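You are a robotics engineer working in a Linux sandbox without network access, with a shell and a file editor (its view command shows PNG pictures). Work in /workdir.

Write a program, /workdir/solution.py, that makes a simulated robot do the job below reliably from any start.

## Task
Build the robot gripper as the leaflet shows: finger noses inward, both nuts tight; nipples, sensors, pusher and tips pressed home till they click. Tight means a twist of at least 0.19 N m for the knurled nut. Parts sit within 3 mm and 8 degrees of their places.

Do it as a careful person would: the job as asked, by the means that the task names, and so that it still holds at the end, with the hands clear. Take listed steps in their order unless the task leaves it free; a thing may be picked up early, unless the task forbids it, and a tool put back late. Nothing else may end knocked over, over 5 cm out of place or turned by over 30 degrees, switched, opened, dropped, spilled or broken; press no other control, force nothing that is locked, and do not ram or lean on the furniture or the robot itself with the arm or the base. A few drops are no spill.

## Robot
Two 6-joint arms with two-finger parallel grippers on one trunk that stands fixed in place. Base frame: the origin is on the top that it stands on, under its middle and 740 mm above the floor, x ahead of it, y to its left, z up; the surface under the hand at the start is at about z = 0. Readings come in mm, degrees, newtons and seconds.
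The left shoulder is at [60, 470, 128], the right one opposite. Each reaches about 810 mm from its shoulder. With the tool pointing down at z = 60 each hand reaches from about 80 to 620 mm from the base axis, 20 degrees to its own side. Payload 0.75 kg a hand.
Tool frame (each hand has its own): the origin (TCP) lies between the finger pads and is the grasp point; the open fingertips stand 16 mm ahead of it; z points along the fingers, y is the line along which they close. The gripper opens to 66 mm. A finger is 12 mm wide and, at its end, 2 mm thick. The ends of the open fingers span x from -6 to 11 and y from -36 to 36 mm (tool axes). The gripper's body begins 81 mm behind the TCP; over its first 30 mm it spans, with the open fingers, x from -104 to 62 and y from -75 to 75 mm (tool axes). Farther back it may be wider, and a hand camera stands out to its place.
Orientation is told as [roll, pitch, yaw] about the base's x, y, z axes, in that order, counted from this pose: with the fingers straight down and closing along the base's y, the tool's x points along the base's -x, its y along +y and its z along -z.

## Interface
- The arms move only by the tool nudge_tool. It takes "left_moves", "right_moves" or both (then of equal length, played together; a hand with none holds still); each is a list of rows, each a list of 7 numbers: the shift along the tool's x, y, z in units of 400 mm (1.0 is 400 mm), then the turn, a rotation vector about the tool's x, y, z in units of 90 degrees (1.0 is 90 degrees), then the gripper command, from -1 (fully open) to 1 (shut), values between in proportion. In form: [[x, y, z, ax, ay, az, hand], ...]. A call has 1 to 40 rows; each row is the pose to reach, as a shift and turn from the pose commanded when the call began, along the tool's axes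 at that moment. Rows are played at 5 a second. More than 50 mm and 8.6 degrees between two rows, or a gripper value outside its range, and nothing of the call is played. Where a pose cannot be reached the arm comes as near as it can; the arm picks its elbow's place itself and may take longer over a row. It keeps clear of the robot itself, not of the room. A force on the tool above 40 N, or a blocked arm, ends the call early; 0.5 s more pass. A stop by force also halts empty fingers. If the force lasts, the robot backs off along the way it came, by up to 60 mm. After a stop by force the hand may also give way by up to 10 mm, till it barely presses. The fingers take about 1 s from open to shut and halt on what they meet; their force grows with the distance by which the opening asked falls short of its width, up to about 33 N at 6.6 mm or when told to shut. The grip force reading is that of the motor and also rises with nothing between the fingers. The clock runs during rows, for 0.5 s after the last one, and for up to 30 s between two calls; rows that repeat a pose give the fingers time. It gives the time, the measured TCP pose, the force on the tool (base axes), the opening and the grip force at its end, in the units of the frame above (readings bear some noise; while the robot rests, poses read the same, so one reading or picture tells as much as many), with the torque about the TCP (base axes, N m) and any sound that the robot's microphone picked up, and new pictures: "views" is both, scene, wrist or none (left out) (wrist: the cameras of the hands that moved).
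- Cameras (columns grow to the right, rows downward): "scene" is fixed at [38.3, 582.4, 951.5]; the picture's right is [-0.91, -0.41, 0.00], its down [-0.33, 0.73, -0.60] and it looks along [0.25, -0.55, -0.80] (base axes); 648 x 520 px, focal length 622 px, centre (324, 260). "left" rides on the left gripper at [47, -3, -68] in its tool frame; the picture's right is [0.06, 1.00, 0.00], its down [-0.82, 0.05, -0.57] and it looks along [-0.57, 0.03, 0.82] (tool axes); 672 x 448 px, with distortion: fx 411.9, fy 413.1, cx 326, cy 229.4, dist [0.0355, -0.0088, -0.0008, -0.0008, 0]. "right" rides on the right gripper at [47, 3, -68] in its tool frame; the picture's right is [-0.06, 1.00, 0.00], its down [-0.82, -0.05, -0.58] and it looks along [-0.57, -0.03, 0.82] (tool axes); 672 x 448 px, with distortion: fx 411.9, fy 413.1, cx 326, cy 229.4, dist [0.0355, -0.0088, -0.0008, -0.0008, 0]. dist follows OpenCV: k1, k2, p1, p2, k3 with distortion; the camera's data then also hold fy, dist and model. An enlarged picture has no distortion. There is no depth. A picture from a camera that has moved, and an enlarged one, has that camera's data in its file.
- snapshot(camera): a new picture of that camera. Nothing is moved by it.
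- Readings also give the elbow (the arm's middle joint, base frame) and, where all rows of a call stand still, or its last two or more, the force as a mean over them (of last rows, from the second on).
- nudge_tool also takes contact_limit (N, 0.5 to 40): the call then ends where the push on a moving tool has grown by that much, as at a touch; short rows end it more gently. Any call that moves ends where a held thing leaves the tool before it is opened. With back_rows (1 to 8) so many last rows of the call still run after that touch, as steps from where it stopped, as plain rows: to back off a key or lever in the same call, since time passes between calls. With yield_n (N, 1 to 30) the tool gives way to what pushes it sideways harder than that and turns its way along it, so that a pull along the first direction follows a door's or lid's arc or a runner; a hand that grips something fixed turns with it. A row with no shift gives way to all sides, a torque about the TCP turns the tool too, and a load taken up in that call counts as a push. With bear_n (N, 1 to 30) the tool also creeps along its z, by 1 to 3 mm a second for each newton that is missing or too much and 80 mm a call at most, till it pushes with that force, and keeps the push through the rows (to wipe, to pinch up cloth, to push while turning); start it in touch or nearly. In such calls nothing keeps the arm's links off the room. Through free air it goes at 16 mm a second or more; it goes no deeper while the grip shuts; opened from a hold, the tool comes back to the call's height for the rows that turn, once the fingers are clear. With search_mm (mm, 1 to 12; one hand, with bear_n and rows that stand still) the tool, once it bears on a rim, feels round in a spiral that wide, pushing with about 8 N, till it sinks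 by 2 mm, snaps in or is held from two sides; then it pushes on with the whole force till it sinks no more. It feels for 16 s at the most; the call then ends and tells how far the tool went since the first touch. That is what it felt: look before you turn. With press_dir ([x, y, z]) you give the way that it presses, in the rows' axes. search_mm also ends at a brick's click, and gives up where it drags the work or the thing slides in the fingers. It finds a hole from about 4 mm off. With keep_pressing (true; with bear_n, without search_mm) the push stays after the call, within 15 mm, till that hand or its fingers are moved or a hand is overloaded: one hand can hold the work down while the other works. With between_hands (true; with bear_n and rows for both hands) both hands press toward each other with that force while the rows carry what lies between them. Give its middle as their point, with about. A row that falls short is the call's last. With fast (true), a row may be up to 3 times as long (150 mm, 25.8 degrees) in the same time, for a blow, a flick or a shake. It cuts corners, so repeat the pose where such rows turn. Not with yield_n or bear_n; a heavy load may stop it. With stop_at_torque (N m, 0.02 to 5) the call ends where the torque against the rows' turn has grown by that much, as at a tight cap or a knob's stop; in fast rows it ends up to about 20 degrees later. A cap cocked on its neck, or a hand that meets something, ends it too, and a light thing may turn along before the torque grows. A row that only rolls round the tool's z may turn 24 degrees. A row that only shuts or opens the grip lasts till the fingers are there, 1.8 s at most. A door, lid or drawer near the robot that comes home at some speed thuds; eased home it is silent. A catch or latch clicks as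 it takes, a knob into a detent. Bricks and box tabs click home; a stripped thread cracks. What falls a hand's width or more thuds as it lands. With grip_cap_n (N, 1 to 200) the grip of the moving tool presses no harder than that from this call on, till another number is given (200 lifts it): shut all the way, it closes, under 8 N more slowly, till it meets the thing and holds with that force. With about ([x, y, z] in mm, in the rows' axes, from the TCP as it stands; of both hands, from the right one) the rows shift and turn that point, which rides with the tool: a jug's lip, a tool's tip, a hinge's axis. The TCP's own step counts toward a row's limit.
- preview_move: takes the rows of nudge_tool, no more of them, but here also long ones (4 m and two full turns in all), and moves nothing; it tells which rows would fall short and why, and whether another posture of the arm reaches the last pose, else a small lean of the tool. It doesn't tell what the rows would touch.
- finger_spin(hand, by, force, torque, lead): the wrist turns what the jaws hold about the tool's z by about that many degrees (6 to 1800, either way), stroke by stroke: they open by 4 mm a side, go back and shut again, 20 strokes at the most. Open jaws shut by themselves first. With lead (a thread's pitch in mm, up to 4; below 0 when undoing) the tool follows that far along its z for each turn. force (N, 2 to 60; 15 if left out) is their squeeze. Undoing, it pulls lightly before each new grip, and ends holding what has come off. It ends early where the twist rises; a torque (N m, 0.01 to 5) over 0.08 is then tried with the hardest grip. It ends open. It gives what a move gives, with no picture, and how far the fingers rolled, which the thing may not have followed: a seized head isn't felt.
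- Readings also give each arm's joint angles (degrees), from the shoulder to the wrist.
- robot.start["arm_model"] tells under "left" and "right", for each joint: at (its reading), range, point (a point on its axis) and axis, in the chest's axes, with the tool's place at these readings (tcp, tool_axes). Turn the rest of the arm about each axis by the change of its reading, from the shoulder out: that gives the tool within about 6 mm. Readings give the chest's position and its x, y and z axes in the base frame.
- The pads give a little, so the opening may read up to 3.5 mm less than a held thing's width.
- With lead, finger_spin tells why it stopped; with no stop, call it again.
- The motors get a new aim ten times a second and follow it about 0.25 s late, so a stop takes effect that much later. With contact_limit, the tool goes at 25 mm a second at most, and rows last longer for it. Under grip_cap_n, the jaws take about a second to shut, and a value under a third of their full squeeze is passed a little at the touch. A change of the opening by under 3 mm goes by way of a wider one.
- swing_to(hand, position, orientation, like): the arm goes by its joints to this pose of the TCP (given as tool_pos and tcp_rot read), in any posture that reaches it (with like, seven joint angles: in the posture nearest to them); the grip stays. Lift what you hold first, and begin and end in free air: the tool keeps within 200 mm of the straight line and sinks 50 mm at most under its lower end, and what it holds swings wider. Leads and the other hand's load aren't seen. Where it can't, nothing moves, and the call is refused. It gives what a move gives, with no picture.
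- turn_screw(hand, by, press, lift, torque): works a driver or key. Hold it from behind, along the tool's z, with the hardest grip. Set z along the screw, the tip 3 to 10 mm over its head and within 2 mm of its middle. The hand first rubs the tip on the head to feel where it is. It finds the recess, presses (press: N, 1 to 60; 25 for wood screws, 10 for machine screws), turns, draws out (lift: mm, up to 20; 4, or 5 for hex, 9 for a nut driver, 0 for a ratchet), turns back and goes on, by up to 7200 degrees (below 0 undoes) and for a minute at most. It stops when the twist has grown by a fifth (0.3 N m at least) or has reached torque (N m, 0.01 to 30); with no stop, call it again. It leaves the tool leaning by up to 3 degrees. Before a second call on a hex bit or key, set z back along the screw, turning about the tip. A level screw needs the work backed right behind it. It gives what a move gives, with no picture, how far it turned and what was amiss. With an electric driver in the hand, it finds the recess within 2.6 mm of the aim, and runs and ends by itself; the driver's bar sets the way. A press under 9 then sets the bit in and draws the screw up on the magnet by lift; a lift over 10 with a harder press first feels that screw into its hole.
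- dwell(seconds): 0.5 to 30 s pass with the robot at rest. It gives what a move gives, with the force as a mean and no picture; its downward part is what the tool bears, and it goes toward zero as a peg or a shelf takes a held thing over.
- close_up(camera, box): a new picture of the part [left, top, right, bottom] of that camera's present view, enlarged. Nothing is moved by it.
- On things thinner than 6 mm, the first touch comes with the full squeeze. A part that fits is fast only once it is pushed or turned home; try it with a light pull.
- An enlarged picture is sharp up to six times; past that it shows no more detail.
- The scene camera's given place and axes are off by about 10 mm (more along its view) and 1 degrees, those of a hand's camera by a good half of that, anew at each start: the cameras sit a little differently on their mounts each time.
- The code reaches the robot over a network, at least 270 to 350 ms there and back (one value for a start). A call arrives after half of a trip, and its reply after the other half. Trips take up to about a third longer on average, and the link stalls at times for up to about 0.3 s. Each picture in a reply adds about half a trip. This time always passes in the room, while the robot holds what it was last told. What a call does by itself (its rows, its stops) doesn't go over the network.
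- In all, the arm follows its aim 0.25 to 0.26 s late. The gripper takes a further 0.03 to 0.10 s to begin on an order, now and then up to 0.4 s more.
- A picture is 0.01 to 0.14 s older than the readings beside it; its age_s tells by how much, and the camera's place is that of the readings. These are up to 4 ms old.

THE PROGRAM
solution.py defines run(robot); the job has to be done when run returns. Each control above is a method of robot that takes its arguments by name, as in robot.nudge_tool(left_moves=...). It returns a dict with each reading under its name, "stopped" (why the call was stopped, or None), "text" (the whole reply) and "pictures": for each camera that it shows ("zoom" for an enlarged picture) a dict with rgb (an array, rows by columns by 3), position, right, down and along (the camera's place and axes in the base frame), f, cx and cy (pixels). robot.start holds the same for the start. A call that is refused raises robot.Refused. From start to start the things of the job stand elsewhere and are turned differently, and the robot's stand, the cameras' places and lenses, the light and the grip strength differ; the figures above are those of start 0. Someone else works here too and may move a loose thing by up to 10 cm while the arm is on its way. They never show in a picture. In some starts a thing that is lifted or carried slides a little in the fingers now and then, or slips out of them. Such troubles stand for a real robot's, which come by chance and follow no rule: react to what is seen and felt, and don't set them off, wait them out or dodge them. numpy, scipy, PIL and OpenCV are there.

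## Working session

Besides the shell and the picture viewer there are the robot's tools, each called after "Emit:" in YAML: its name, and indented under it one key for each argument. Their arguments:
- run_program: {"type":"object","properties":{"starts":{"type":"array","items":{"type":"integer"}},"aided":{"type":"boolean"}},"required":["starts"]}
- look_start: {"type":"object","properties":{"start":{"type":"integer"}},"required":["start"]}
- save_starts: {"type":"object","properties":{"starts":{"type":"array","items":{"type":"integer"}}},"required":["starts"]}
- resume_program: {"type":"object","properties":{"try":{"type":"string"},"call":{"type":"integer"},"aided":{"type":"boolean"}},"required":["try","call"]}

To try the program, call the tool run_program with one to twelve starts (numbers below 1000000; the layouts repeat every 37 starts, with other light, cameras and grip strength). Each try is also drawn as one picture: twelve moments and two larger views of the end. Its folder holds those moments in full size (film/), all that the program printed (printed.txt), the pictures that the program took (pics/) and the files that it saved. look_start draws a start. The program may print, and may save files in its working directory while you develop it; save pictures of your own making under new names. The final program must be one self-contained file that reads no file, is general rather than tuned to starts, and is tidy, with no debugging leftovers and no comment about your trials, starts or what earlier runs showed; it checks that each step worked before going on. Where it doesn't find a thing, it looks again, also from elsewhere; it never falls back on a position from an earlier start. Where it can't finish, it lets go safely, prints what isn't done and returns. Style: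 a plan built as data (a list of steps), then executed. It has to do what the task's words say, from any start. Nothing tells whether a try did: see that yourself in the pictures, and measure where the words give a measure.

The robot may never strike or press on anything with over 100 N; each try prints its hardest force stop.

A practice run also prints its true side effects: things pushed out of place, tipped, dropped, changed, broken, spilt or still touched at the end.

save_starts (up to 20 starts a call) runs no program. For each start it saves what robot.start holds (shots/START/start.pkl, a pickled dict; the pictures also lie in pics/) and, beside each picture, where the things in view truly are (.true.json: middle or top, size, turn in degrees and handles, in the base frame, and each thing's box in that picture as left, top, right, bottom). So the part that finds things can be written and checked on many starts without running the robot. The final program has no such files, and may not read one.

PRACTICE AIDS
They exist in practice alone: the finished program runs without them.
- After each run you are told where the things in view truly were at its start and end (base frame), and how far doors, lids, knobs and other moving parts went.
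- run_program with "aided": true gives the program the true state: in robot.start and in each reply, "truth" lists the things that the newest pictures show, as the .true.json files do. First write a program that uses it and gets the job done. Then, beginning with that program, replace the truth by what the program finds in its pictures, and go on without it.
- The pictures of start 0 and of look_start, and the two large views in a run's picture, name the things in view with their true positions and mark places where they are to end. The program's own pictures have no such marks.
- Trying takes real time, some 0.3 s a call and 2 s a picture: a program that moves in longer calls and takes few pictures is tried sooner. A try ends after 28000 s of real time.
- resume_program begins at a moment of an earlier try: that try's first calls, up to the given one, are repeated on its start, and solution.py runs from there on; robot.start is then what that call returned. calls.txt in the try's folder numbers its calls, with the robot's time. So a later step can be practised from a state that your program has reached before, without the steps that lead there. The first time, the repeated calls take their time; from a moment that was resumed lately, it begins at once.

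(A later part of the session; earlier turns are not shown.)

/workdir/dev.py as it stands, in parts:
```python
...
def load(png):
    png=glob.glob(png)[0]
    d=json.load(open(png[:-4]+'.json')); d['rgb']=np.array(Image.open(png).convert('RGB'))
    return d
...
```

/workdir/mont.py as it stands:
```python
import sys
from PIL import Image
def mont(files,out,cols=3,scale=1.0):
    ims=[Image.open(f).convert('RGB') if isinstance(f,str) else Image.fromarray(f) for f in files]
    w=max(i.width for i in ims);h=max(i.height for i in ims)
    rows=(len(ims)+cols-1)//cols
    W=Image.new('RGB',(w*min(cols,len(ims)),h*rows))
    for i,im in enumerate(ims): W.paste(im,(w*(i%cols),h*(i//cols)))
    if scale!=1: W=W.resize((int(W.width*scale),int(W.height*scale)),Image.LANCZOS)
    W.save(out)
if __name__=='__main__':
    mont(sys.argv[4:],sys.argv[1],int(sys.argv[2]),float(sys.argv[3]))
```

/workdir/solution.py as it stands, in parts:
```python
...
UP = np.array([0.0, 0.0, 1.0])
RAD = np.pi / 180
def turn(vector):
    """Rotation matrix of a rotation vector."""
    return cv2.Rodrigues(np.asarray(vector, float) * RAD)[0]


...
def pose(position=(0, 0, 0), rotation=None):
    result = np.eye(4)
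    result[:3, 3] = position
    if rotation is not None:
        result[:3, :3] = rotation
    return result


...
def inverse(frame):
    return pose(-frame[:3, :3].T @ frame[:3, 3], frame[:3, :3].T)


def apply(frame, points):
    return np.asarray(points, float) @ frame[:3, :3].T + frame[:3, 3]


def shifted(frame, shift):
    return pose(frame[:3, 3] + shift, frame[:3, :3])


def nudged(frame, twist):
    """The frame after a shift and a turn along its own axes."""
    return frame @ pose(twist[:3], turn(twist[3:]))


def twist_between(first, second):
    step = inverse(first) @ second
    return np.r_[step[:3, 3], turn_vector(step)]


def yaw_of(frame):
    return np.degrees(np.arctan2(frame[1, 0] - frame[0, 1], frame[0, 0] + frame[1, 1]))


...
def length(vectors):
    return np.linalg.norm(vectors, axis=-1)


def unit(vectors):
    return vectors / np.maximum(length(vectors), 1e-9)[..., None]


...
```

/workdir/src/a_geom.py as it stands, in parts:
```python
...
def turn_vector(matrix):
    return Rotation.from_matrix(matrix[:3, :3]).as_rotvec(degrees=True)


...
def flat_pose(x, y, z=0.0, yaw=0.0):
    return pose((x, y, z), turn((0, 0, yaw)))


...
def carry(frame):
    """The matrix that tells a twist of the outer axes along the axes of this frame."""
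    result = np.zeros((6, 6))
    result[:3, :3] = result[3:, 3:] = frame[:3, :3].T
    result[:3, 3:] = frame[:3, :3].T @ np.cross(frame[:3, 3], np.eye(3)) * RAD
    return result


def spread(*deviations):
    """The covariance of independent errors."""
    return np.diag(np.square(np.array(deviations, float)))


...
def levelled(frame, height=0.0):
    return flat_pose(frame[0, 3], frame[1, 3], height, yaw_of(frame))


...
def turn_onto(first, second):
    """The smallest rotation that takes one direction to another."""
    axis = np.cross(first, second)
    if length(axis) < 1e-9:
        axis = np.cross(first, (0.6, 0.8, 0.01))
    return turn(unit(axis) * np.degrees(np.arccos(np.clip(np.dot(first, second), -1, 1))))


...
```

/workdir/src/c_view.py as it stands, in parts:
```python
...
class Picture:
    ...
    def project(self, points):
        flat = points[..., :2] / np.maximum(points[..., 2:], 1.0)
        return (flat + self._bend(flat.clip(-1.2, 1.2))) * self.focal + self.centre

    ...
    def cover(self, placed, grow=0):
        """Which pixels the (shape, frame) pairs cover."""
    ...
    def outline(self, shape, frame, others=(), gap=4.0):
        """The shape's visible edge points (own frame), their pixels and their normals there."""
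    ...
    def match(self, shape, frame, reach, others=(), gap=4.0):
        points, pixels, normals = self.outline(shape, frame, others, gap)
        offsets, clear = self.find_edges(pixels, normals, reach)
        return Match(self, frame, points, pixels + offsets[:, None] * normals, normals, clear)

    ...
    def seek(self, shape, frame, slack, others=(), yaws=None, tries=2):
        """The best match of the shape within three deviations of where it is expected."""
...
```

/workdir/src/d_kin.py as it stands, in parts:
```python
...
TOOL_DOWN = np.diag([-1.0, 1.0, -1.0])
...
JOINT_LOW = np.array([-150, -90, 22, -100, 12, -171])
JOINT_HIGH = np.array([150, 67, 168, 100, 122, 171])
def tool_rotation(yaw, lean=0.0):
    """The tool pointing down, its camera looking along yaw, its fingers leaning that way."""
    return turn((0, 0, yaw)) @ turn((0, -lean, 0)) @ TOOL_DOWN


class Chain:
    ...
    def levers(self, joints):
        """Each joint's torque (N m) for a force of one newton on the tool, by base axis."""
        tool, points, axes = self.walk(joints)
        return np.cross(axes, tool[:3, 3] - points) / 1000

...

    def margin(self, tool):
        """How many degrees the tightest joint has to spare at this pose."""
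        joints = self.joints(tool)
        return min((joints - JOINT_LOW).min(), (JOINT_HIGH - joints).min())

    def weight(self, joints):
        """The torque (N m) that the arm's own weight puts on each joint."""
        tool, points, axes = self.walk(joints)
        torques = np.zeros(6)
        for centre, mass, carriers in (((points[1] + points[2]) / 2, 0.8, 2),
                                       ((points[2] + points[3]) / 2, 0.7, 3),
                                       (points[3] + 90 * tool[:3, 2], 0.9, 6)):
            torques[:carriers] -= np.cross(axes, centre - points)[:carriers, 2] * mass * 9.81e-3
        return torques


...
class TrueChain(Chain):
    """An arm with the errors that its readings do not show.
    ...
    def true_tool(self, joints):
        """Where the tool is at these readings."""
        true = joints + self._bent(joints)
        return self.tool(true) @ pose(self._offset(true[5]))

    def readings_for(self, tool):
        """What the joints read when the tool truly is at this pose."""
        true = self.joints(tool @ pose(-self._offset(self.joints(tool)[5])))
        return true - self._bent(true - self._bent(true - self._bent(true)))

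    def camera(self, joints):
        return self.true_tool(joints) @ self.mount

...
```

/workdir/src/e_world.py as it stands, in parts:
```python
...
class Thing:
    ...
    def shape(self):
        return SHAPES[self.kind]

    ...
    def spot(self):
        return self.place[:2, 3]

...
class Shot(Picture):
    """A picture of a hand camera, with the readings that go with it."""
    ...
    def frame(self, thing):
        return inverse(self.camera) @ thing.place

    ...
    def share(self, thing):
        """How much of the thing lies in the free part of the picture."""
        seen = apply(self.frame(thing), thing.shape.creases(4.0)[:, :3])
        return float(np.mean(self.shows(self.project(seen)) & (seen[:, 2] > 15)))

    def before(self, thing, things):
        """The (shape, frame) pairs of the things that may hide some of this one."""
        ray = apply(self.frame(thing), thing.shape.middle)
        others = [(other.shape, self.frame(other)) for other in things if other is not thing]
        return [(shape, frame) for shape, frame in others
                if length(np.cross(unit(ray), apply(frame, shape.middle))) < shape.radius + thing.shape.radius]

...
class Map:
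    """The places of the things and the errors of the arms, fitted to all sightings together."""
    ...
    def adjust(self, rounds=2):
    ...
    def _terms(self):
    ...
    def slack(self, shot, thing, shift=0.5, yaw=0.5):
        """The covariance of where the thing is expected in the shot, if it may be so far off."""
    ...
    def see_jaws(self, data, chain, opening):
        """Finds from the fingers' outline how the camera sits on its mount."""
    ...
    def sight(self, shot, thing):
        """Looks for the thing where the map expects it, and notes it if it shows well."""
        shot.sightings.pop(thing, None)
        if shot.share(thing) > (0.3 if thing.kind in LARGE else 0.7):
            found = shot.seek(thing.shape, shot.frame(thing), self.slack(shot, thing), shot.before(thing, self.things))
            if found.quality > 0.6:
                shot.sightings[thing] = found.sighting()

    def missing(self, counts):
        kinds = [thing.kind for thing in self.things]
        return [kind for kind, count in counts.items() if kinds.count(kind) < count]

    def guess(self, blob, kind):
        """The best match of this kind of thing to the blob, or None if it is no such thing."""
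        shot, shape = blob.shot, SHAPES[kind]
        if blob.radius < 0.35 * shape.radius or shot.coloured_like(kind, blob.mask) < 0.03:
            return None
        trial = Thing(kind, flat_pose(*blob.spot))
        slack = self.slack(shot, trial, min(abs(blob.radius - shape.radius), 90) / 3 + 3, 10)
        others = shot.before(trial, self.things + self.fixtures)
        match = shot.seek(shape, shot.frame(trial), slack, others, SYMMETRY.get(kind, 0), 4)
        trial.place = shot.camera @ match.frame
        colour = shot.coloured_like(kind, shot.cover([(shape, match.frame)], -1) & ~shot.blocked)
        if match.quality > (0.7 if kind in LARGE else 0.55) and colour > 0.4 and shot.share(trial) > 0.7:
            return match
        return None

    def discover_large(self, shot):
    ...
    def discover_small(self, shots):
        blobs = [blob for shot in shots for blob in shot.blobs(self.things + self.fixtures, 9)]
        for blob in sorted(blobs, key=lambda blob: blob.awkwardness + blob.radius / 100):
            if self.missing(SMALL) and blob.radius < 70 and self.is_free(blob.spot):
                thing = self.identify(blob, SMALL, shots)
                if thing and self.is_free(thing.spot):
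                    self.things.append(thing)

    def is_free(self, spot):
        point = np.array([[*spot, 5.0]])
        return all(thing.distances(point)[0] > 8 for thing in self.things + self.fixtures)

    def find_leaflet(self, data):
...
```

```bash
cd /workdir && cat > src/f_arm.py <<'E'

# ---------------------------------------------------------------- moving an arm

TRAVEL_HEIGHT = 200.0
GIVE = np.array([0.1, 0.18, 0.145, 1.0, 1.0, 1.0])  # degrees that a joint yields to one N m
ROW_UNITS = np.array([400, 400, 400, 90, 90, 90])
WIDEST = 66.0


def camera_pose(data):
    axes = Rotation.from_matrix(np.transpose([data["right"], data["down"], data["along"]]))
    return pose(data["position"], axes.as_matrix())


class Arm:
    """One arm, told in true poses; it allows for the sag and the friction of its joints."""

    def __init__(self, robot, side):
        self.robot, self.side = robot, side
        self.sign = 1 if side == "left" else -1
        mount = inverse(self._read_tool(robot.start)) @ camera_pose(robot.start["pictures"][side])
        self.chain = TrueChain((60, 470 * self.sign, 128), mount)
        self.grip = -1.0
        self.aim = self.joints = self.chain.joints(self._read_tool(robot.start))
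        self.ways = np.zeros(6)
        self.note(robot.start)

    def _read_tool(self, reply):
        rotation = Rotation.from_euler("xyz", reply[self.side + "_tcp_rot"], degrees=True)
        return pose(reply[self.side + "_tool_pos"], rotation.as_matrix() @ TOOL_DOWN)

    def note(self, reply):
        """Takes in the readings of a reply."""
        self.joints = self.chain.joints(self._read_tool(reply))
        self.opening = reply[self.side + "_opening"]
        self.reply = reply
        return reply

    @property
    def tool(self):
        return self.chain.true_tool(self.joints)

    def polar(self, radius, bearing, yaw=0.0, lean=0.0, height=235.0):
        """A pose told from the shoulder, with angles counted toward the other arm."""
        place = self.chain.shoulder + turn((0, 0, -self.sign * bearing)) @ (radius, 0, 0)
        return pose((*place[:2], height), tool_rotation(-self.sign * (bearing + yaw), lean))

    def bearing(self, spot):
        return np.degrees(np.arctan2(*(spot[:2] - self.chain.shoulder[:2])[::-1]))

    def margin(self, tool):
        """How many degrees the tightest joint has to spare at this pose."""
        joints = self.chain.readings_for(tool)
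        return min((joints - JOINT_LOW).min(), (JOINT_HIGH - joints).min())

    def lead(self, joints, ways):
        """How far the aim has to be ahead of joints that are moving these ways."""
        sag = GIVE * self.chain.weight(joints)
        return np.array([0.27, 0.17 + 0.46 * abs(sag[1]), 0.45, 0.15, 0.08, 0.3]) * ways - sag

    def swing(self, tool):
        joints = self.chain.readings_for(tool)
        self.ways = np.sign(joints - self.joints)
        self.aim = joints + self.lead(joints, self.ways)
        goal = self.chain.tool(self.aim)
        like = np.insert(self.aim * (-self.sign, 1, 1, -self.sign, 1, -self.sign), 2, 0)
        return self.note(self.robot.swing_to(
            hand=self.side, position=goal[:3, 3].tolist(), like=like.tolist(),
            orientation=Rotation.from_matrix(goal[:3, :3] @ TOOL_DOWN).as_euler("xyz", degrees=True).tolist()))

    def play(self, aims, **options):
        """Plays a row for each of the joint aims."""
        start = self.chain.tool(self.aim)
        rows = [(twist_between(start, self.chain.tool(aim)) / ROW_UNITS).tolist() + [self.grip] for aim in aims]
        reply = self.robot.nudge_tool(**{self.side + "_moves": rows}, **options)
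        self.aim = aims[-1]
        return self.note(reply)

    def aims_along(self, path):
        """The aims that take the joints through these readings."""
        offset = self.aim - self.joints - self.lead(self.joints, self.ways)
        aims, last = [], self.joints
        for joints in path:
            moving = abs(joints - last) > (0.02, 0.02, 0.03, 0.3, 0.1, 0.3)
            self.ways = np.where(moving, np.sign(joints - last), self.ways)
            last = np.where(moving, joints, last)
            aims.append(joints + self.lead(joints, self.ways) + offset)
        return aims

    def line_to(self, tool, step):
        """The readings along a straight way to the pose."""
        start = self.tool
        twist = twist_between(start, tool)
        count = int(max(length(twist[:3]) / step, length(twist[3:]) / 6)) + 1
        return [self.chain.readings_for(nudged(start, twist * (index + 1) / count)) for index in range(count)]

    def glide(self, tool, step=25.0, **options):
        aims = self.aims_along(self.line_to(tool, step))
        return self.play(aims + aims[-1:], **options)

    def settle(self, tool, point=(0, 0, 0), within=0.5, tries=4):
        """Corrects until the point of the tool is where the pose puts it, sparing the wrist if it may."""
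        for _ in range(tries):
            goal = self.chain.readings_for(tool)
            askew = abs(goal - self.joints) > 0.8
            miss = apply(tool, point) - apply(self.tool, point)
            if length(miss * (1, 1, 0.4)) < within and not askew.any():
                break
            goal[3:] = np.where(askew, goal, self.joints)[3:]
            miss = apply(tool, point) - apply(self.chain.true_tool(goal), point)
            goal[:3] += np.linalg.solve(self.chain.levers(goal)[:3].T * 1000 * RAD, miss)
            self.play(self.aims_along([goal]) * 2)
        return apply(tool, point) - apply(self.tool, point)

    def set_jaws(self, opening, **options):
        self.grip = float(np.clip(1 - 2 * opening / WIDEST, -1, 1))
        return self.play([self.aim], **options)

    def look(self):
        reply = self.note(self.robot.snapshot(camera=self.side))
        return Shot(reply["pictures"][self.side], self.chain, self.joints, self.opening)

    def look_closer(self, pixels):
        """An enlarged shot of the part of the view round these pixels."""
        size = np.array([672.0, 448.0])
        half = size / 2 * np.clip((np.ptp(pixels, axis=0) / size).max() + 0.08, 1 / 4, 1)
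        middle = np.clip((pixels.min(0) + pixels.max(0)) / 2, half, size - half)
        box = np.r_[middle - half, middle + half].round().astype(int).tolist()
        reply = self.robot.close_up(camera=self.side, box=box)
        return Shot(reply["pictures"]["zoom"], self.chain, self.joints, self.opening)

    def above(self, tool, height=TRAVEL_HEIGHT):
        """The pose raised to this height, and drawn in as far as the arm's reach asks."""
        raised = shifted(tool, UP * max(height - tool[2, 3], 0))
        inward = unit((self.chain.shoulder - tool[:3, 3]) * (1, 1, 0))
        while self.chain.joints(raised)[2] < JOINT_LOW[2] + 8:
            raised = shifted(raised, 3 * inward)
        return raised

    def rise(self):
        if self.tool[2, 3] < TRAVEL_HEIGHT - 20:
            self.glide(self.above(self.tool), 35)
E
cat > src/g_survey.py <<'E'

SURVEY = [(180, 15, 0, -15), (300, -5, 30, -15), (360, 5, 0, 0), (360, 25, -30, -15), (420, 35, 30, -15),
          (420, 35, -30, -15), (440, 48, -60, 10), (420, 55, -30, -15), (300, 45, -150, -15),
          (300, 65, 0, 0), (470, 65, 120, -15), (360, 65, 150, -15), (300, 45, 120, -15),
          (240, 35, 150, -15)]
PARKED = (200, 10)


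def survey(robot, arms):
    table = Map(arm.chain for arm in arms)
    for arm in arms:
        arm.swing(arm.polar(*PARKED))
    table.things.append(table.find_leaflet(robot.snapshot(camera="scene")["pictures"]["scene"])[0])
    for arm in arms:
        table.see_jaws(robot.snapshot(camera=arm.side)["pictures"][arm.side], arm.chain, arm.opening)
        for view in SURVEY:
            arm.swing(arm.polar(*view))
            arm.play([arm.aim])
            table.shots.append(arm.look())
        arm.swing(arm.polar(*PARKED))
    table.study()
    return table
E
python3 - <<'E'
s=open('/workdir/src/e_world.py').read()
s=s.replace('''    def is_free(self''','''    def study(self):
        """Finds the large things, which calibrate the arms, and then the small ones."""
        leaflet = self.things[0]
        for shot in self.shots * 2:
            for thing in self.things[1:]:
                if thing not in shot.sightings:
                    self.sight(shot, thing)
            self.adjust(2 if shot.sightings else 1)
            self.discover_large(shot)
        views = sorted(self.shots, key=lambda shot: -shot.share(leaflet))[:7]
        twists = [twist_between(shot.frame(leaflet), shot.seek(
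            leaflet.shape, shot.frame(leaflet), spread(8, 8, 0.5, 0.1, 0.1, 1.5)).frame) for shot in views]
        leaflet.place = levelled(nudged(leaflet.place, np.median(twists, 0)))
        for _ in range(3):
            self.discover_small(self.shots)
        for shot, thing in itertools.product(self.shots, self.things[1:]):
            self.sight(shot, thing)
        self.adjust(3)

    def is_free(self''')
s=s.replace("self.slack(shot, thing), shot.before(thing, self.things))","self.slack(shot, thing, 1, 1), shot.before(thing, self.things + self.fixtures))")
open('/workdir/src/e_world.py','w').write(s)
s=open('/workdir/src/d_kin.py').read()
a=s.index("    def margin");b=s.index("    def weight")
open('/workdir/src/d_kin.py','w').write(s[:a]+s[b:])
E
cat > src/x2.py <<'E'

import pickle,time,os
np.set_printoptions(precision=2,suppress=True,linewidth=200)
_LF=[None]
def log(*a):
    if _LF[0] is None: _LF[0]=open('log.txt','w')
    print(*a,file=_LF[0],flush=True)
class Spy:
    def __init__(s,robot,n=0): s._r=robot;s.start=robot.start;s.Refused=robot.Refused;s.n=n;s.f=open('calls.pkl','wb')
    def __getattr__(s,name):
        def call(**k):
            r=getattr(s._r,name)(**k);s.n+=1
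            pickle.dump((s.n,name,k,dict(r)),s.f);s.f.flush();return r
        return call
def save(name,robot,arms,table):
    pickle.dump(dict(n=robot.n,arms=[{**{k:getattr(a,k) for k in('side','sign','grip','aim','ways','joints','opening')},'err':a.chain.errors,'mount':a.chain.given_mount} for a in arms],things=[(t.kind,t.place) for t in table.things]),open(name,'wb'))
def restore(name,robot):
    d=pickle.load(open(name,'rb'));arms=[];robot=Spy(robot,d['n']) if robot else None
    for e in d['arms']:
        a=Arm.__new__(Arm);a.__dict__.update(e);a.robot=robot;a.chain=TrueChain((60,470*a.sign,128),e['mount']);arms.append(a)
    table=Map(a.chain for a in arms)
    for a in arms: a.chain.errors=a.err
    table.things=[Thing(*t) for t in d['things']]
    return robot,arms,table
E
cat > /tmp/x.py <<'E'
def run(robot):
    t=time.time();robot=Spy(robot);arms=[Arm(robot,'left'),Arm(robot,'right')]
    table=survey(robot,arms);save('state.pkl',robot,arms,table)
    for th in table.things: log(th.kind,th.spot,round(yaw_of(th.place)),sum(th in s.sightings for s in table.shots))
    for a in arms: log(a.chain.errors)
    log([int(t[3]@t[2]@t[3]) for t in table._terms()])
    print(robot.n,len(table.things),table.missing(LARGE),table.missing(SMALL),os.path.exists('/workdir/dev.py'),os.getcwd(),time.time()-t)
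E
cat > mk.sh <<'E'
#!/bin/bash
cd /workdir; cat src/[a-w]_*.py src/x2.py "$@" > solution.py
E
chmod +x mk.sh; ./mk.sh /tmp/x.py
```

```text
(no output)
```

Emit:
run_program:
  starts: [10,19,6]

```text
start 10: the program crashed; ended at 8 s after 7 calls; force stops 0; side effects: none; picture: runs/009_start10/film.png
truly, at the start (base frame, mm): gripper flange middle [197.0, 44.0, 37.0], turned -12.0 degrees; dowel pin middle [343.0, -1.0, 15.0], turned -135.0 degrees; dowel pin middle [171.0, -109.0, 15.0], turned 28.0 degrees; orange cushion ring middle [425.0, -469.0, 5.0], turned -104.0 degrees; yellow housing middle [428.0, -71.0, 12.0], turned 87.0 degrees; piston middle [422.0, -341.0, 24.0], turned 30.0 degrees; blue guide plate middle [55.0, 291.0, 7.0], turned -159.0 degrees; jaw slide middle [376.0, -208.0, 18.0], turned 82.0 degrees; jaw slide middle [248.0, -355.0, 18.0], turned -116.0 degrees; black cover plate middle [277.0, 299.0, 5.0], turned -60.0 degrees; gripper finger middle [184.0, -313.0, 24.0], turned 93.0 degrees; gripper finger middle [165.0, -248.0, 24.0], turned 120.0 degrees; brass hose nipple middle [120.0, -57.0, 17.0], turned -111.0 degrees; brass hose nipple middle [364.0, -413.0, 17.0], turned 5.0 degrees; green sensor middle [76.0, -349.0, 18.0], turned -53.0 degrees; green sensor middle [526.0, -293.0, 18.0], turned 173.0 degrees
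truly, at the end (base frame, mm): gripper flange middle [197.0, 44.0, 37.0], turned -12.0 degrees; dowel pin middle [343.0, -1.0, 15.0], turned -135.0 degrees; dowel pin middle [171.0, -109.0, 15.0], turned 28.0 degrees; orange cushion ring middle [425.0, -469.0, 5.0], turned -104.0 degrees; yellow housing middle [428.0, -71.0, 12.0], turned 87.0 degrees; piston middle [422.0, -341.0, 24.0], turned 30.0 degrees; blue guide plate middle [55.0, 291.0, 7.0], turned -159.0 degrees; jaw slide middle [376.0, -208.0, 18.0], turned 82.0 degrees; jaw slide middle [248.0, -355.0, 18.0], turned -116.0 degrees; black cover plate middle [277.0, 299.0, 5.0], turned -60.0 degrees; gripper finger middle [184.0, -313.0, 24.0], turned 93.0 degrees; gripper finger middle [165.0, -248.0, 24.0], turned 120.0 degrees; brass hose nipple middle [120.0, -57.0, 17.0], turned -111.0 degrees; brass hose nipple middle [364.0, -413.0, 17.0], turned 5.0 degrees; green sensor middle [76.0, -349.0, 18.0], turned -53.0 degrees; green sensor middle [526.0, -293.0, 18.0], turned 173.0 degrees
Traceback (most recent call last):
  File "solution.py", line 1132, in run
    table=survey(robot,arms);save('state.pkl',robot,arms,table)
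  File "solution.py", line 1102, in survey
    table.shots.append(arm.look())
                       ~~~~~~~~^^
  File "solution.py", line 1061, in look
    reply = self.note(self.robot.snapshot(camera=self.side))
  File "solution.py", line 975, in note
    self.joints = self.chain.joints(self._read_tool(reply))
                                    ~~~~~~~~~~~~~~~^^^^^^^
  File "solution.py", line 970, in _read_tool
    rotation = Rotation.from_euler("xyz", reply[self.side + "_tcp_rot"], degrees=True)
                                          ~~~~~^^^^^^^^^^^^^^^^^^^^^^^^
KeyError: 'left_tcp_rot'

start 19: the program crashed; ended at 9 s after 7 calls; force stops 0; side effects: none; picture: runs/009_start19/film.png
truly, at the start (base frame, mm): gripper flange middle [248.0, 96.0, 37.0], turned -92.0 degrees; dowel pin middle [326.0, 224.0, 15.0], turned -102.0 degrees; dowel pin middle [416.0, -255.0, 15.0], turned 9.0 degrees; orange cushion ring middle [83.0, -94.0, 5.0], turned 15.0 degrees; yellow housing middle [98.0, 306.0, 12.0], turned 40.0 degrees; piston middle [93.0, -16.0, 24.0], turned -175.0 degrees; blue guide plate middle [262.0, 294.0, 7.0], turned 103.0 degrees; jaw slide middle [133.0, 97.0, 18.0], turned 3.0 degrees; jaw slide middle [345.0, -87.0, 18.0], turned -169.0 degrees; black cover plate middle [366.0, 341.0, 5.0], turned -96.0 degrees; gripper finger middle [121.0, 167.0, 24.0], turned 166.0 degrees; gripper finger middle [292.0, -55.0, 24.0], turned -79.0 degrees; brass hose nipple middle [249.0, -226.0, 17.0], turned 12.0 degrees; brass hose nipple middle [340.0, -282.0, 17.0], turned 103.0 degrees; green sensor middle [332.0, 168.0, 18.0], turned -4.0 degrees; green sensor middle [169.0, 158.0, 18.0], turned 165.0 degrees
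truly, at the end (base frame, mm): gripper flange middle [248.0, 96.0, 37.0], turned -92.0 degrees; dowel pin middle [326.0, 224.0, 15.0], turned -102.0 degrees; dowel pin middle [416.0, -255.0, 15.0], turned 9.0 degrees; orange cushion ring middle [83.0, -94.0, 5.0], turned 15.0 degrees; yellow housing middle [98.0, 306.0, 12.0], turned 40.0 degrees; piston middle [93.0, -16.0, 24.0], turned -175.0 degrees; blue guide plate middle [262.0, 294.0, 7.0], turned 103.0 degrees; jaw slide middle [133.0, 97.0, 18.0], turned 3.0 degrees; jaw slide middle [345.0, -87.0, 18.0], turned -169.0 degrees; black cover plate middle [366.0, 341.0, 5.0], turned -96.0 degrees; gripper finger middle [121.0, 167.0, 24.0], turned 166.0 degrees; gripper finger middle [292.0, -55.0, 24.0], turned -79.0 degrees; brass hose nipple middle [249.0, -226.0, 17.0], turned 12.0 degrees; brass hose nipple middle [340.0, -282.0, 17.0], turned 103.0 degrees; green sensor middle [332.0, 168.0, 18.0], turned -4.0 degrees; green sensor middle [169.0, 158.0, 18.0], turned 165.0 degrees
Traceback (most recent call last):
  File "solution.py", line 1132, in run
    table=survey(robot,arms);save('state.pkl',robot,arms,table)
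  File "solution.py", line 1102, in survey
    table.shots.append(arm.look())
                       ~~~~~~~~^^
  File "solution.py", line 1061, in look
    reply = self.note(self.robot.snapshot(camera=self.side))
  File "solution.py", line 975, in note
    self.joints = self.chain.joints(self._read_tool(reply))
                                    ~~~~~~~~~~~~~~~^^^^^^^
  File "solution.py", line 970, in _read_tool
    rotation = Rotation.from_euler("xyz", reply[self.side + "_tcp_rot"], degrees=True)
                                          ~~~~~^^^^^^^^^^^^^^^^^^^^^^^^
KeyError: 'left_tcp_rot'

start 6: the program crashed; ended at 9 s after 7 calls; force stops 0; side effects: none; picture: runs/009_start6/film.png
truly, at the start (base frame, mm): gripper flange middle [309.0, 82.0, 37.0], turned -17.0 degrees; dowel pin middle [489.0, -115.0, 15.0], turned -143.0 degrees; dowel pin middle [365.0, -82.0, 15.0], turned -104.0 degrees; orange cushion ring middle [140.0, -310.0, 5.0], turned -83.0 degrees; yellow housing middle [43.0, 278.0, 12.0], turned 44.0 degrees; piston middle [153.0, 46.0, 24.0], turned -102.0 degrees; blue guide plate middle [341.0, 445.0, 7.0], turned 118.0 degrees; jaw slide middle [245.0, -427.0, 18.0], turned 9.0 degrees; jaw slide middle [364.0, -30.0, 18.0], turned 11.0 degrees; black cover plate middle [347.0, 234.0, 5.0], turned 152.0 degrees; gripper finger middle [160.0, -229.0, 24.0], turned -148.0 degrees; gripper finger middle [583.0, -145.0, 24.0], turned 119.0 degrees; brass hose nipple middle [205.0, -300.0, 17.0], turned 136.0 degrees; brass hose nipple middle [451.0, 97.0, 17.0], turned -21.0 degrees; green sensor middle [339.0, -137.0, 18.0], turned 169.0 degrees; green sensor middle [303.0, -43.0, 18.0], turned 160.0 degrees
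truly, at the end (base frame, mm): gripper flange middle [309.0, 82.0, 37.0], turned -17.0 degrees; dowel pin middle [489.0, -115.0, 15.0], turned -143.0 degrees; dowel pin middle [365.0, -82.0, 15.0], turned -104.0 degrees; orange cushion ring middle [140.0, -310.0, 5.0], turned -83.0 degrees; yellow housing middle [43.0, 278.0, 12.0], turned 44.0 degrees; piston middle [153.0, 46.0, 24.0], turned -102.0 degrees; blue guide plate middle [341.0, 445.0, 7.0], turned 118.0 degrees; jaw slide middle [245.0, -427.0, 18.0], turned 9.0 degrees; jaw slide middle [364.0, -30.0, 18.0], turned 11.0 degrees; black cover plate middle [347.0, 234.0, 5.0], turned 152.0 degrees; gripper finger middle [160.0, -229.0, 24.0], turned -148.0 degrees; gripper finger middle [583.0, -145.0, 24.0], turned 119.0 degrees; brass hose nipple middle [205.0, -300.0, 17.0], turned 136.0 degrees; brass hose nipple middle [451.0, 97.0, 17.0], turned -21.0 degrees; green sensor middle [339.0, -137.0, 18.0], turned 169.0 degrees; green sensor middle [303.0, -43.0, 18.0], turned 160.0 degrees
Traceback (most recent call last):
  File "solution.py", line 1132, in run
    table=survey(robot,arms);save('state.pkl',robot,arms,table)
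  File "solution.py", line 1102, in survey
    table.shots.append(arm.look())
                       ~~~~~~~~^^
  File "solution.py", line 1061, in look
    reply = self.note(self.robot.snapshot(camera=self.side))
  File "solution.py", line 975, in note
    self.joints = self.chain.joints(self._read_tool(reply))
                                    ~~~~~~~~~~~~~~~^^^^^^^
  File "solution.py", line 970, in _read_tool
    rotation = Rotation.from_euler("xyz", reply[self.side + "_tcp_rot"], degrees=True)
                                          ~~~~~^^^^^^^^^^^^^^^^^^^^^^^^
KeyError: 'left_tcp_rot'
```

```bash
cd /workdir && python3 - <<'E'
s=open('src/f_arm.py').read()
s=s.replace('reply = self.note(self.robot.snapshot(camera=self.side))','reply = self.play([self.aim], views="wrist")')
open('src/f_arm.py','w').write(s)
s=open('src/g_survey.py').read()
s=s.replace("            arm.play([arm.aim])\n","")
open('src/g_survey.py','w').write(s)
E
./mk.sh /tmp/x.py
```

```text
(no output)
```

Emit:
run_program:
  starts: [19,10]

```text
start 19: the program ran to its end; ended at 101 s after 63 calls; force stops 0; side effects: none; picture: runs/010_start19/film.png
truly, at the start (base frame, mm): gripper flange middle [248.0, 96.0, 37.0], turned -92.0 degrees; dowel pin middle [326.0, 224.0, 15.0], turned -102.0 degrees; dowel pin middle [416.0, -255.0, 15.0], turned 9.0 degrees; orange cushion ring middle [83.0, -94.0, 5.0], turned 15.0 degrees; yellow housing middle [98.0, 306.0, 12.0], turned 40.0 degrees; piston middle [93.0, -16.0, 24.0], turned -175.0 degrees; blue guide plate middle [262.0, 294.0, 7.0], turned 103.0 degrees; jaw slide middle [133.0, 97.0, 18.0], turned 3.0 degrees; jaw slide middle [345.0, -87.0, 18.0], turned -169.0 degrees; black cover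 plate middle [366.0, 341.0, 5.0], turned -96.0 degrees; gripper finger middle [121.0, 167.0, 24.0], turned 166.0 degrees; gripper finger middle [292.0, -55.0, 24.0], turned -79.0 degrees; brass hose nipple middle [249.0, -226.0, 17.0], turned 12.0 degrees; brass hose nipple middle [340.0, -282.0, 17.0], turned 103.0 degrees; green sensor middle [332.0, 168.0, 18.0], turned -4.0 degrees; green sensor middle [169.0, 158.0, 18.0], turned 165.0 degrees
truly, at the end (base frame, mm): gripper flange middle [248.0, 96.0, 37.0], turned -92.0 degrees; dowel pin middle [326.0, 224.0, 15.0], turned -102.0 degrees; dowel pin middle [416.0, -255.0, 15.0], turned 9.0 degrees; orange cushion ring middle [83.0, -94.0, 5.0], turned 15.0 degrees; yellow housing middle [98.0, 306.0, 12.0], turned 40.0 degrees; piston middle [93.0, -16.0, 24.0], turned -175.0 degrees; blue guide plate middle [262.0, 294.0, 7.0], turned 103.0 degrees; jaw slide middle [133.0, 97.0, 18.0], turned 3.0 degrees; jaw slide middle [345.0, -87.0, 18.0], turned -169.0 degrees; black cover plate middle [366.0, 341.0, 5.0], turned -96.0 degrees; gripper finger middle [121.0, 167.0, 24.0], turned 166.0 degrees; gripper finger middle [292.0, -55.0, 24.0], turned -79.0 degrees; brass hose nipple middle [249.0, -226.0, 17.0], turned 12.0 degrees; brass hose nipple middle [340.0, -282.0, 17.0], turned 103.0 degrees; green sensor middle [332.0, 168.0, 18.0], turned -4.0 degrees; green sensor middle [169.0, 158.0, 18.0], turned 165.0 degrees
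63 24 [] [] True /workdir/runs/010_start19 119.46452832221985

start 10: the program ran to its end; ended at 97 s after 63 calls; force stops 0; side effects: none; picture: runs/010_start10/film.png
truly, at the start (base frame, mm): gripper flange middle [197.0, 44.0, 37.0], turned -12.0 degrees; dowel pin middle [343.0, -1.0, 15.0], turned -135.0 degrees; dowel pin middle [171.0, -109.0, 15.0], turned 28.0 degrees; orange cushion ring middle [425.0, -469.0, 5.0], turned -104.0 degrees; yellow housing middle [428.0, -71.0, 12.0], turned 87.0 degrees; piston middle [422.0, -341.0, 24.0], turned 30.0 degrees; blue guide plate middle [55.0, 291.0, 7.0], turned -159.0 degrees; jaw slide middle [376.0, -208.0, 18.0], turned 82.0 degrees; jaw slide middle [248.0, -355.0, 18.0], turned -116.0 degrees; black cover plate middle [277.0, 299.0, 5.0], turned -60.0 degrees; gripper finger middle [184.0, -313.0, 24.0], turned 93.0 degrees; gripper finger middle [165.0, -248.0, 24.0], turned 120.0 degrees; brass hose nipple middle [120.0, -57.0, 17.0], turned -111.0 degrees; brass hose nipple middle [364.0, -413.0, 17.0], turned 5.0 degrees; green sensor middle [76.0, -349.0, 18.0], turned -53.0 degrees; green sensor middle [526.0, -293.0, 18.0], turned 173.0 degrees
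truly, at the end (base frame, mm): gripper flange middle [197.0, 44.0, 37.0], turned -12.0 degrees; dowel pin middle [343.0, -1.0, 15.0], turned -135.0 degrees; dowel pin middle [171.0, -109.0, 15.0], turned 28.0 degrees; orange cushion ring middle [425.0, -469.0, 5.0], turned -104.0 degrees; yellow housing middle [428.0, -71.0, 12.0], turned 87.0 degrees; piston middle [422.0, -341.0, 24.0], turned 30.0 degrees; blue guide plate middle [55.0, 291.0, 7.0], turned -159.0 degrees; jaw slide middle [376.0, -208.0, 18.0], turned 82.0 degrees; jaw slide middle [248.0, -355.0, 18.0], turned -116.0 degrees; black cover plate middle [277.0, 299.0, 5.0], turned -60.0 degrees; gripper finger middle [184.0, -313.0, 24.0], turned 93.0 degrees; gripper finger middle [165.0, -248.0, 24.0], turned 120.0 degrees; brass hose nipple middle [120.0, -57.0, 17.0], turned -111.0 degrees; brass hose nipple middle [364.0, -413.0, 17.0], turned 5.0 degrees; green sensor middle [76.0, -349.0, 18.0], turned -53.0 degrees; green sensor middle [526.0, -293.0, 18.0], turned 173.0 degrees
63 23 [] [] True /workdir/runs/010_start10 107.35853695869446
```

```bash
cd /workdir && paste <(head -24 runs/010_start19/log.txt) <(head -23 runs/010_start10/log.txt) | column -t -s$'\t'; tail -n3 runs/010_start19/log.txt runs/010_start10/log.txt
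```

```text
==> runs/010_start19/log.txt <==
[ 0.41 -0.04  0.2  -1.03 -0.87 -1.44 -0.02 -0.08 -0.16 -0.08 -0.36  1.91 -0.98  0.7   4.17  0.26 -0.18 -0.13]
[-0.06 -0.25 -0.28 -1.32 -0.42  2.16  0.04  0.16 -0.17 -0.08 -1.7   1.34  1.43 -2.27  1.97  0.74 -0.14 -0.16]
[3, 6, 3, 5, 28, 18, 11, 61, 69, 29, 41, 43, 86, 56, 45, 44, 6, 1, 1, 5, 13, 8, 33, 47, 2, 65, 9, 3, 9, 1]

==> runs/010_start10/log.txt <==
[-0.05 -0.28  0.53 -2.11 -1.42  5.27  0.   -0.04 -0.29 -0.08  0.81  2.29 -0.65 -1.53 -0.29  0.17  0.93  0.22]
[-0.85  0.24  0.35  0.7   1.78  0.21 -0.03 -0.14 -0.18 -0.08  1.34 -0.75 -2.13 -7.59 -1.28 -0.07  0.4   0.14]
[11, 5, 3, 4, 3, 7, 3, 0, 7, 10, 14, 6, 8, 16, 17, 14, 13, 2, 6, 12, 4, 15, 18, 36, 22, 10, 17, 19, 21]bash: column: command not found
```

```bash
cd /workdir && paste <(head -24 runs/010_start19/log.txt) <(head -23 runs/010_start10/log.txt) | expand -t 45
cat >> dev.py <<'E'
exec(open('/workdir/src/x2.py').read())
def calls(d):
    out=[];f=open(glob.glob(f'/workdir/runs/{d}*/calls.pkl')[0],'rb')
    while True:
        try: out.append(pickle.load(f))
        except Exception: return out
class Replay:
    def __init__(s,d,start): s.c=calls(d);s.i=0;s.start=pickle.load(open(f'/workdir/shots/{start}/start.pkl','rb'));s.Refused=KeyError
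    def __getattr__(s,name):
        def call(**k):
            n,nm,kk,r=s.c[s.i];s.i+=1;assert nm==name,(n,nm,name);return r
        return call
E
cat > an15.py <<'E'
from dev import *
robot=Replay('010_start19',19);arms=[Arm(robot,'left'),Arm(robot,'right')];M=survey(robot,arms)
pickle.dump(M,open('/tmp/M19.pkl','wb'))
for l in LOG:
    if l[2] and max(o[2] for o in l[2])>.57: print(*l)
for sh in M.shots[5:14]:
    print([(t.kind,int(twist_between(sh.frame(t),f)@H@twist_between(sh.frame(t),f)),str(((sh.camera@f)[:3,3]-t.place[:3,3]).round(1))) for t,(f,H) in sh.sightings.items()][:6])
E
python3 an15.py
```

```text
leaflet [475.68 107.72] -1 0                 leaflet [487.62  24.79] 0 0
cover [371.5  340.36] -96 7                  cover [278.62 296.57] -60 8
flange [525.03 213.53] -91 8                 flange [196.91  42.89] -13 8
guide [267.28 293.51] -77 7                  rack [ 237.03 -197.12] -91 11
housing [102.95 306.  ] 40 4                 housing [426.08 -74.6 ] -94 10
rack [505.06 -35.94] -91 8                   guide [ 56.6  291.06] 20 3
pin [276.01 136.15] -2 2                     pin [ 168.58 -110.18] -4 6
pin [ 417.7  -258.35] 0 8                    tip [ 374.73 -466.61] 2 3
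pin [331.23 223.94] 0 7                      pusher [ 328.06 -270.73] 4 9
nipple [ 341.31 -285.07] 12 8                finger [ 180.17 -318.62] 93 5
nipple [ 250.69 -228.09] -17 6               nipple [ 358.64 -417.09] 33 4
finger [133.38 164.98] 166 5                 ring [ 419.24 -473.55] 2 3
sensor [336.64 167.13] 0 4                   nut [ 239.11 -416.21] -12 5
pusher [ 333.09 -224.7 ] -6 6                sensor [ 523.08 -298.07] 0 5
sensor [173.16 158.01] 1 4                   piston [ 418.47 -344.66] 0 7
tip [ 418.89 -123.78] -1 5                   nipple [117.87 -58.11] 36 5
nut [ 358.7  -143.67] 0 5                    slide [ 372.71 -211.63] 82 7
finger [294.62 -52.46] -80 4                 slide [ 243.08 -356.83] 63 5
nut [347.02  88.87] -20 5                    pin [342.32  -3.62] 0 5
tip [392.69 -17.13] -4 5                     nut [ 549.68 -230.38] 0 3
slide [348.4  -89.67] 11 4                   finger [ 163.57 -252.95] 120 6
ring [ 84.58 -94.59] -15 4                   sensor [  71.01 -349.71] -1 3
slide [137.54  97.16] 3 4                    tip [  47.59 -310.13] -1 3
piston [ 96.8  -15.95] -4 3                  
[280. 139.] 6 [('pin', 0.8, 0.59)]
[ 417. -257.] 9 [('pin', 1.7, 0.72)]
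[334. 229.] 10 [('pin', 1.8, 0.73)]
[ 340. -285.] 12 [('nipple', 3.3, 0.87)]
[ 248. -230.] 13 [('nipple', 3.2, 0.82), ('nut', 0.6, 0.48)]
[176. 161.] 12 [('sensor', 2.1, 0.65), ('pin', 0.3, 0.45), ('finger', 2.9, 0.64)]
[342. 169.] 13 [('sensor', 2.3, 0.71)]
[ 330. -225.] 15 [('pusher', 1.9, 0.67), ('nut', 1.0, 0.54)]
[177. 161.] 14 [('sensor', 2.1, 0.65)]
[ 417. -125.] 13 [('tip', 3.0, 0.82)]
[ 359. -146.] 19 [('nut', 2.4, 0.72)]
[293. -59.] 23 [('pin', -0.0, 0.42), ('finger', 3.6, 0.76)]
[351.  93.] 21 [('nut', 2.8, 0.81)]
[390. -19.] 15 [('tip', 2.0, 0.7)]
[346. -92.] 26 [('pin', 0.6, 0.51), ('slide', 3.7, 0.74), ('pusher', 0.9, 0.53), ('nut', 0.7, 0.49), ('finger', 1.2, 0.5)]
[ 87. -96.] 17 [('ring', 2.7, 0.77)]
[143. 101.] 28 [('slide', 4.0, 0.75), ('pusher', 0.3, 0.43), ('nut', 0.7, 0.49), ('finger', 0.8, 0.47)]
[87.  9.] 51 [('piston', 2.3, 0.62)]
[('cover', 63, '[0.2 0.3 0.1]'), ('flange', 2684, '[-4.3  1.2  3. ]'), ('nut', 32, '[1.1 0.7 2. ]')]
[('cover', 70, '[0.5 0.5 0.3]'), ('flange', 102, '[-0.6 -1.8  2.4]'), ('rack', 132, '[-1.  -2.4  4.3]')]
[('cover', 53, '[ 0.9  0.1 -0.9]'), ('flange', 81, '[-0.8 -1.6  2.6]'), ('rack', 64, '[-2.6 -2.1  4.3]'), ('pin', 30, '[ 1.5 -0.6  2.7]'), ('pin', 34, '[ 0.5 -1.   1.9]'), ('sensor', 22, '[ 0.6 -0.5  1.5]')]
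[('cover', 10, '[ 0.3  0.  -0.9]'), ('guide', 30, '[ 0.2 -0.  -0.9]'), ('housing', 26, '[ 0.3 -0.7  0.7]'), ('pin', 0, '[ 0.2 -0.   0.2]'), ('finger', 615, '[-3.2  0.5 -0.7]'), ('sensor', 10, '[ 0.2 -0.4 -0.4]')]
[('rack', 133, '[ 1.3 -2.3  3.6]'), ('pin', 7, '[-0.2 -0.3  0.1]'), ('finger', 134, '[ 1.1 -0.3 -0.3]'), ('sensor', 5, '[ 0.2 -0.2  0.7]'), ('nut', 1, '[-0.4 -0.4 -0.1]'), ('tip', 56, '[ 1.1  1.3 -1.2]')]
[('finger', 106, '[-0.3 -1.   2.6]'), ('finger', 467, '[1.2 1.2 0. ]'), ('slide', 26, '[ 0.6 -0.1 -0.3]'), ('piston', 26, '[2.1 0.1 2. ]')]
[('guide', 72, '[-0.1 -0.5 -0.9]'), ('housing', 89, '[-0.5 -0.4 -0.8]'), ('pin', 72, '[-2.3 -0.5  1. ]'), ('pin', 16, '[-0.6 -1.   0.4]'), ('finger', 80, '[ 0.7 -0.5 -0.6]'), ('sensor', 13, '[-0.2 -0.6 -0.2]')]
[('guide', 108, '[-0.3 -0.5 -0.2]'), ('housing', 18, '[-0.2 -0.3 -0.2]'), ('pin', 1, '[-0.1 -0.2  0.6]'), ('finger', 326, '[-2.7  0.7  1.1]'), ('sensor', 19, '[-0.3 -0.6 -0.3]'), ('sensor', 7, '[-0.2 -0.9 -0.2]')]
[('guide', 271, '[-0.7 -0.4 -0.1]'), ('housing', 61, '[-0.7 -0.1  0.3]')]
```

```bash
cd /workdir && python3 - <<'E'
s=open('src/e_world.py').read()
s=s.replace('''        if match.quality > (0.7 if kind in LARGE else 0.55) and colour > 0.4 and shot.share(trial) > 0.7:
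''','''        shown = shot.share(trial) * len(match.points) / (len(shot.outline(shape, match.frame)[0]) + 1)
        on_blob = length(trial.spot - blob.spot) < blob.radius + 5
        if match.quality > (0.7 if kind in LARGE else 0.55) and colour > 0.4 and shown > 0.65 and on_blob:
''')
open('src/e_world.py','w').write(s)
E
cat > src/x3.py <<'E'

def st(arm,tag,goal=None):
    r=arm.reply;h=arm.side
    log(arm.robot.n,tag,'t',r['clock'],'miss' if goal is not None else 'pos',arm.tool[:3,3]-(goal[:3,3] if goal is not None else 0),turn_vector(arm.tool@inverse(goal)) if goal is not None else '','lag',arm.joints-arm.aim,'F',r[h+'_wrist_force'],'open',arm.opening,r[h+'_finger_force'],r['stopped'] or '')
def extra(arm):
    log('    TEXT',[l for l in arm.reply['text'].split('\n') if not l.startswith(('left_','right_','chest','clock'))],{k:v for k,v in arm.reply.items() if not k.startswith(('left_','right_','chest','clock','text','pictures','stopped'))})
def near(table,kind,spot): return min((t for t in table.things if t.kind==kind),key=lambda t:length(t.spot-spot))
def xpick(arm,table,th,yaw,tipz,width,cap=200,padx=2.5):
    def G(): return pose((*th.spot,tipz),tool_rotation(yaw))@pose((-padx,0,-15.5))
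    arm.rise();arm.swing(arm.above(G()));st(arm,'swing',arm.above(G()))
    arm.grip=max(1-2*(width+18)/66,-1)
    arm.glide(shifted(G(),UP*40));sh=arm.look();st(arm,'hover',shifted(G(),UP*40))
    m=sh.seek(th.shape,sh.frame(th),spread(2,2,.5,.2,.2,3),sh.before(th,table.things));W=sh.camera@m.frame
    log('  seen',th.kind,m.quality,twist_between(th.place,W));th.place=levelled(W)
    arm.glide(G(),12);st(arm,'down',G());arm.settle(G());st(arm,'settled',G())
    held=inverse(arm.tool)@th.place
    arm.set_jaws(0,grip_cap_n=cap);st(arm,'shut',G());extra(arm)
    arm.glide(shifted(arm.tool,UP*50),15);st(arm,'lift',shifted(G(),UP*50))
    held[1,3]=0
    return xheld(arm,th,held,tipz)
def xheld(arm,th,held,tipz):
    sh=arm.look();F=inverse(arm.chain.mount)@held
    z=arm.look_closer(sh.project(apply(F,th.shape.corners)))
    C=carry(inverse(pose((0,0,12)))@held);S=C@spread(1.5,.4,.5,1.5,3,.7)@C.T
    for p in (sh,z):
        p.blocked=p.cover([(p.jaws,inverse(arm.chain.mount))],4)
        m=p.fit(th.shape,F,S,(10,6,4,2.5,1.5));h2=arm.chain.mount@m.frame
        log('  held',round(m.quality,2),len(m.points),held[:3,3],h2[:3,3],turn_vector(h2@inverse(held)))
    return h2
def xalign(arm,table,th,held,fl,site,yaw,gap=3,rel=None):
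    def G(h):
        if rel is None:
            R=tool_rotation(yaw);R=turn_onto(R@held[:3,2],UP)@R
            return pose(apply(fl.place,site)+UP*h-R@held[:3,3],R)
        return fl.place@flat_pose(site[0],site[1],site[2]+h,rel)@inverse(held)
    arm.rise();arm.swing(arm.above(G(0)))
    for h in (70,25):
        arm.glide(G(h));sh=arm.look();st(arm,'over',G(h))
        m=sh.seek(fl.shape,sh.frame(fl),spread(1.5,1.5,.5,.15,.15,.3),[(th.shape,inverse(arm.chain.mount)@held)]+sh.before(fl,table.things));W=sh.camera@m.frame
        log('  flange',m.quality,len(m.points),apply(W,site)-apply(fl.place,site),turn_vector(W@inverse(fl.place)))
        fl.place=flat_pose(*apply(W,site),yaw_of(W))@pose(-np.array(site))
    arm.glide(G(gap),8);st(arm,'near',G(gap))
    for i in range(5):
        miss=arm.settle(G(gap),held[:3,3],.3,1);log('   miss',miss);st(arm,'settle',G(gap))
        if length(miss*(1,1,.4))<.3: break
    arm.look();st(arm,'look',G(gap))
    return G
E
cat > /tmp/x.py <<'E'
def run(robot):
    robot,(L,R),table=restore('/workdir/runs/010_start10/state.pkl',robot)
    fl=near(table,'flange',(0,0));th=near(table,'sensor',(71,-350));a=R
    a.play([a.aim])
    held=xpick(a,table,near(table,'sensor',(523,-298)),20,15,14)
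    th=near(table,'sensor',(523,-298))
    G=xalign(a,table,th,held,fl,(63,-32,14),75)
    save('s1.pkl',robot,(L,R),table);log('saved',robot.n)
    a.play([a.aim]*10,bear_n=8,views='wrist');st(a,'bear8',G(0));extra(a)
    a.play([a.aim]*10,bear_n=20,views='wrist');st(a,'bear20',G(0));extra(a)
    a.play([a.aim]*2);st(a,'still',G(0));extra(a)
    a.set_jaws(30);st(a,'open',G(0));extra(a)
    a.glide(G(50));a.look();st(a,'up',G(50));extra(a)
E
./mk.sh src/x3.py /tmp/x.py
```

```text
(no output)
```

Emit:
resume_program:
  try: "010_start10"
  call: 63

```text
start 10: the program ran to its end; ended at 138 s after 25 calls; force stops 0; side effects: none; picture: runs/011_start10/film.png
truly, at the start (base frame, mm): gripper flange middle [197.0, 44.0, 37.0], turned -12.0 degrees; dowel pin middle [343.0, -1.0, 15.0], turned -135.0 degrees; dowel pin middle [171.0, -109.0, 15.0], turned 28.0 degrees; orange cushion ring middle [425.0, -469.0, 5.0], turned -104.0 degrees; yellow housing middle [428.0, -71.0, 12.0], turned 87.0 degrees; piston middle [422.0, -341.0, 24.0], turned 30.0 degrees; blue guide plate middle [55.0, 291.0, 7.0], turned -159.0 degrees; jaw slide middle [376.0, -208.0, 18.0], turned 82.0 degrees; jaw slide middle [248.0, -355.0, 18.0], turned -116.0 degrees; black cover plate middle [277.0, 299.0, 5.0], turned -60.0 degrees; gripper finger middle [184.0, -313.0, 24.0], turned 93.0 degrees; gripper finger middle [165.0, -248.0, 24.0], turned 120.0 degrees; brass hose nipple middle [120.0, -57.0, 17.0], turned -111.0 degrees; brass hose nipple middle [364.0, -413.0, 17.0], turned 5.0 degrees; green sensor middle [76.0, -349.0, 18.0], turned -53.0 degrees; green sensor middle [526.0, -293.0, 18.0], turned 173.0 degrees
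truly, at the end (base frame, mm): gripper flange middle [197.0, 44.0, 37.0], turned -12.0 degrees; dowel pin middle [343.0, -1.0, 15.0], turned -135.0 degrees; dowel pin middle [171.0, -109.0, 15.0], turned 28.0 degrees; yellow housing middle [428.0, -71.0, 12.0], turned 87.0 degrees; blue guide plate middle [55.0, 291.0, 7.0], turned -159.0 degrees; jaw slide middle [376.0, -208.0, 18.0], turned 82.0 degrees; jaw slide middle [248.0, -355.0, 18.0], turned -116.0 degrees; black cover plate middle [277.0, 299.0, 5.0], turned -60.0 degrees; gripper finger middle [184.0, -313.0, 24.0], turned 93.0 degrees; gripper finger middle [165.0, -248.0, 24.0], turned 120.0 degrees; brass hose nipple middle [120.0, -57.0, 17.0], turned -111.0 degrees; brass hose nipple middle [364.0, -413.0, 17.0], turned 5.0 degrees; green sensor middle [76.0, -349.0, 18.0], turned -53.0 degrees; green sensor middle [252.0, 0.0, 22.0], turned -133.0 degrees; knurled nut middle [244.0, -414.0, 9.0], turned -14.0 degrees; knurled nut middle [553.0, -225.0, 9.0], turned 116.0 degrees
```

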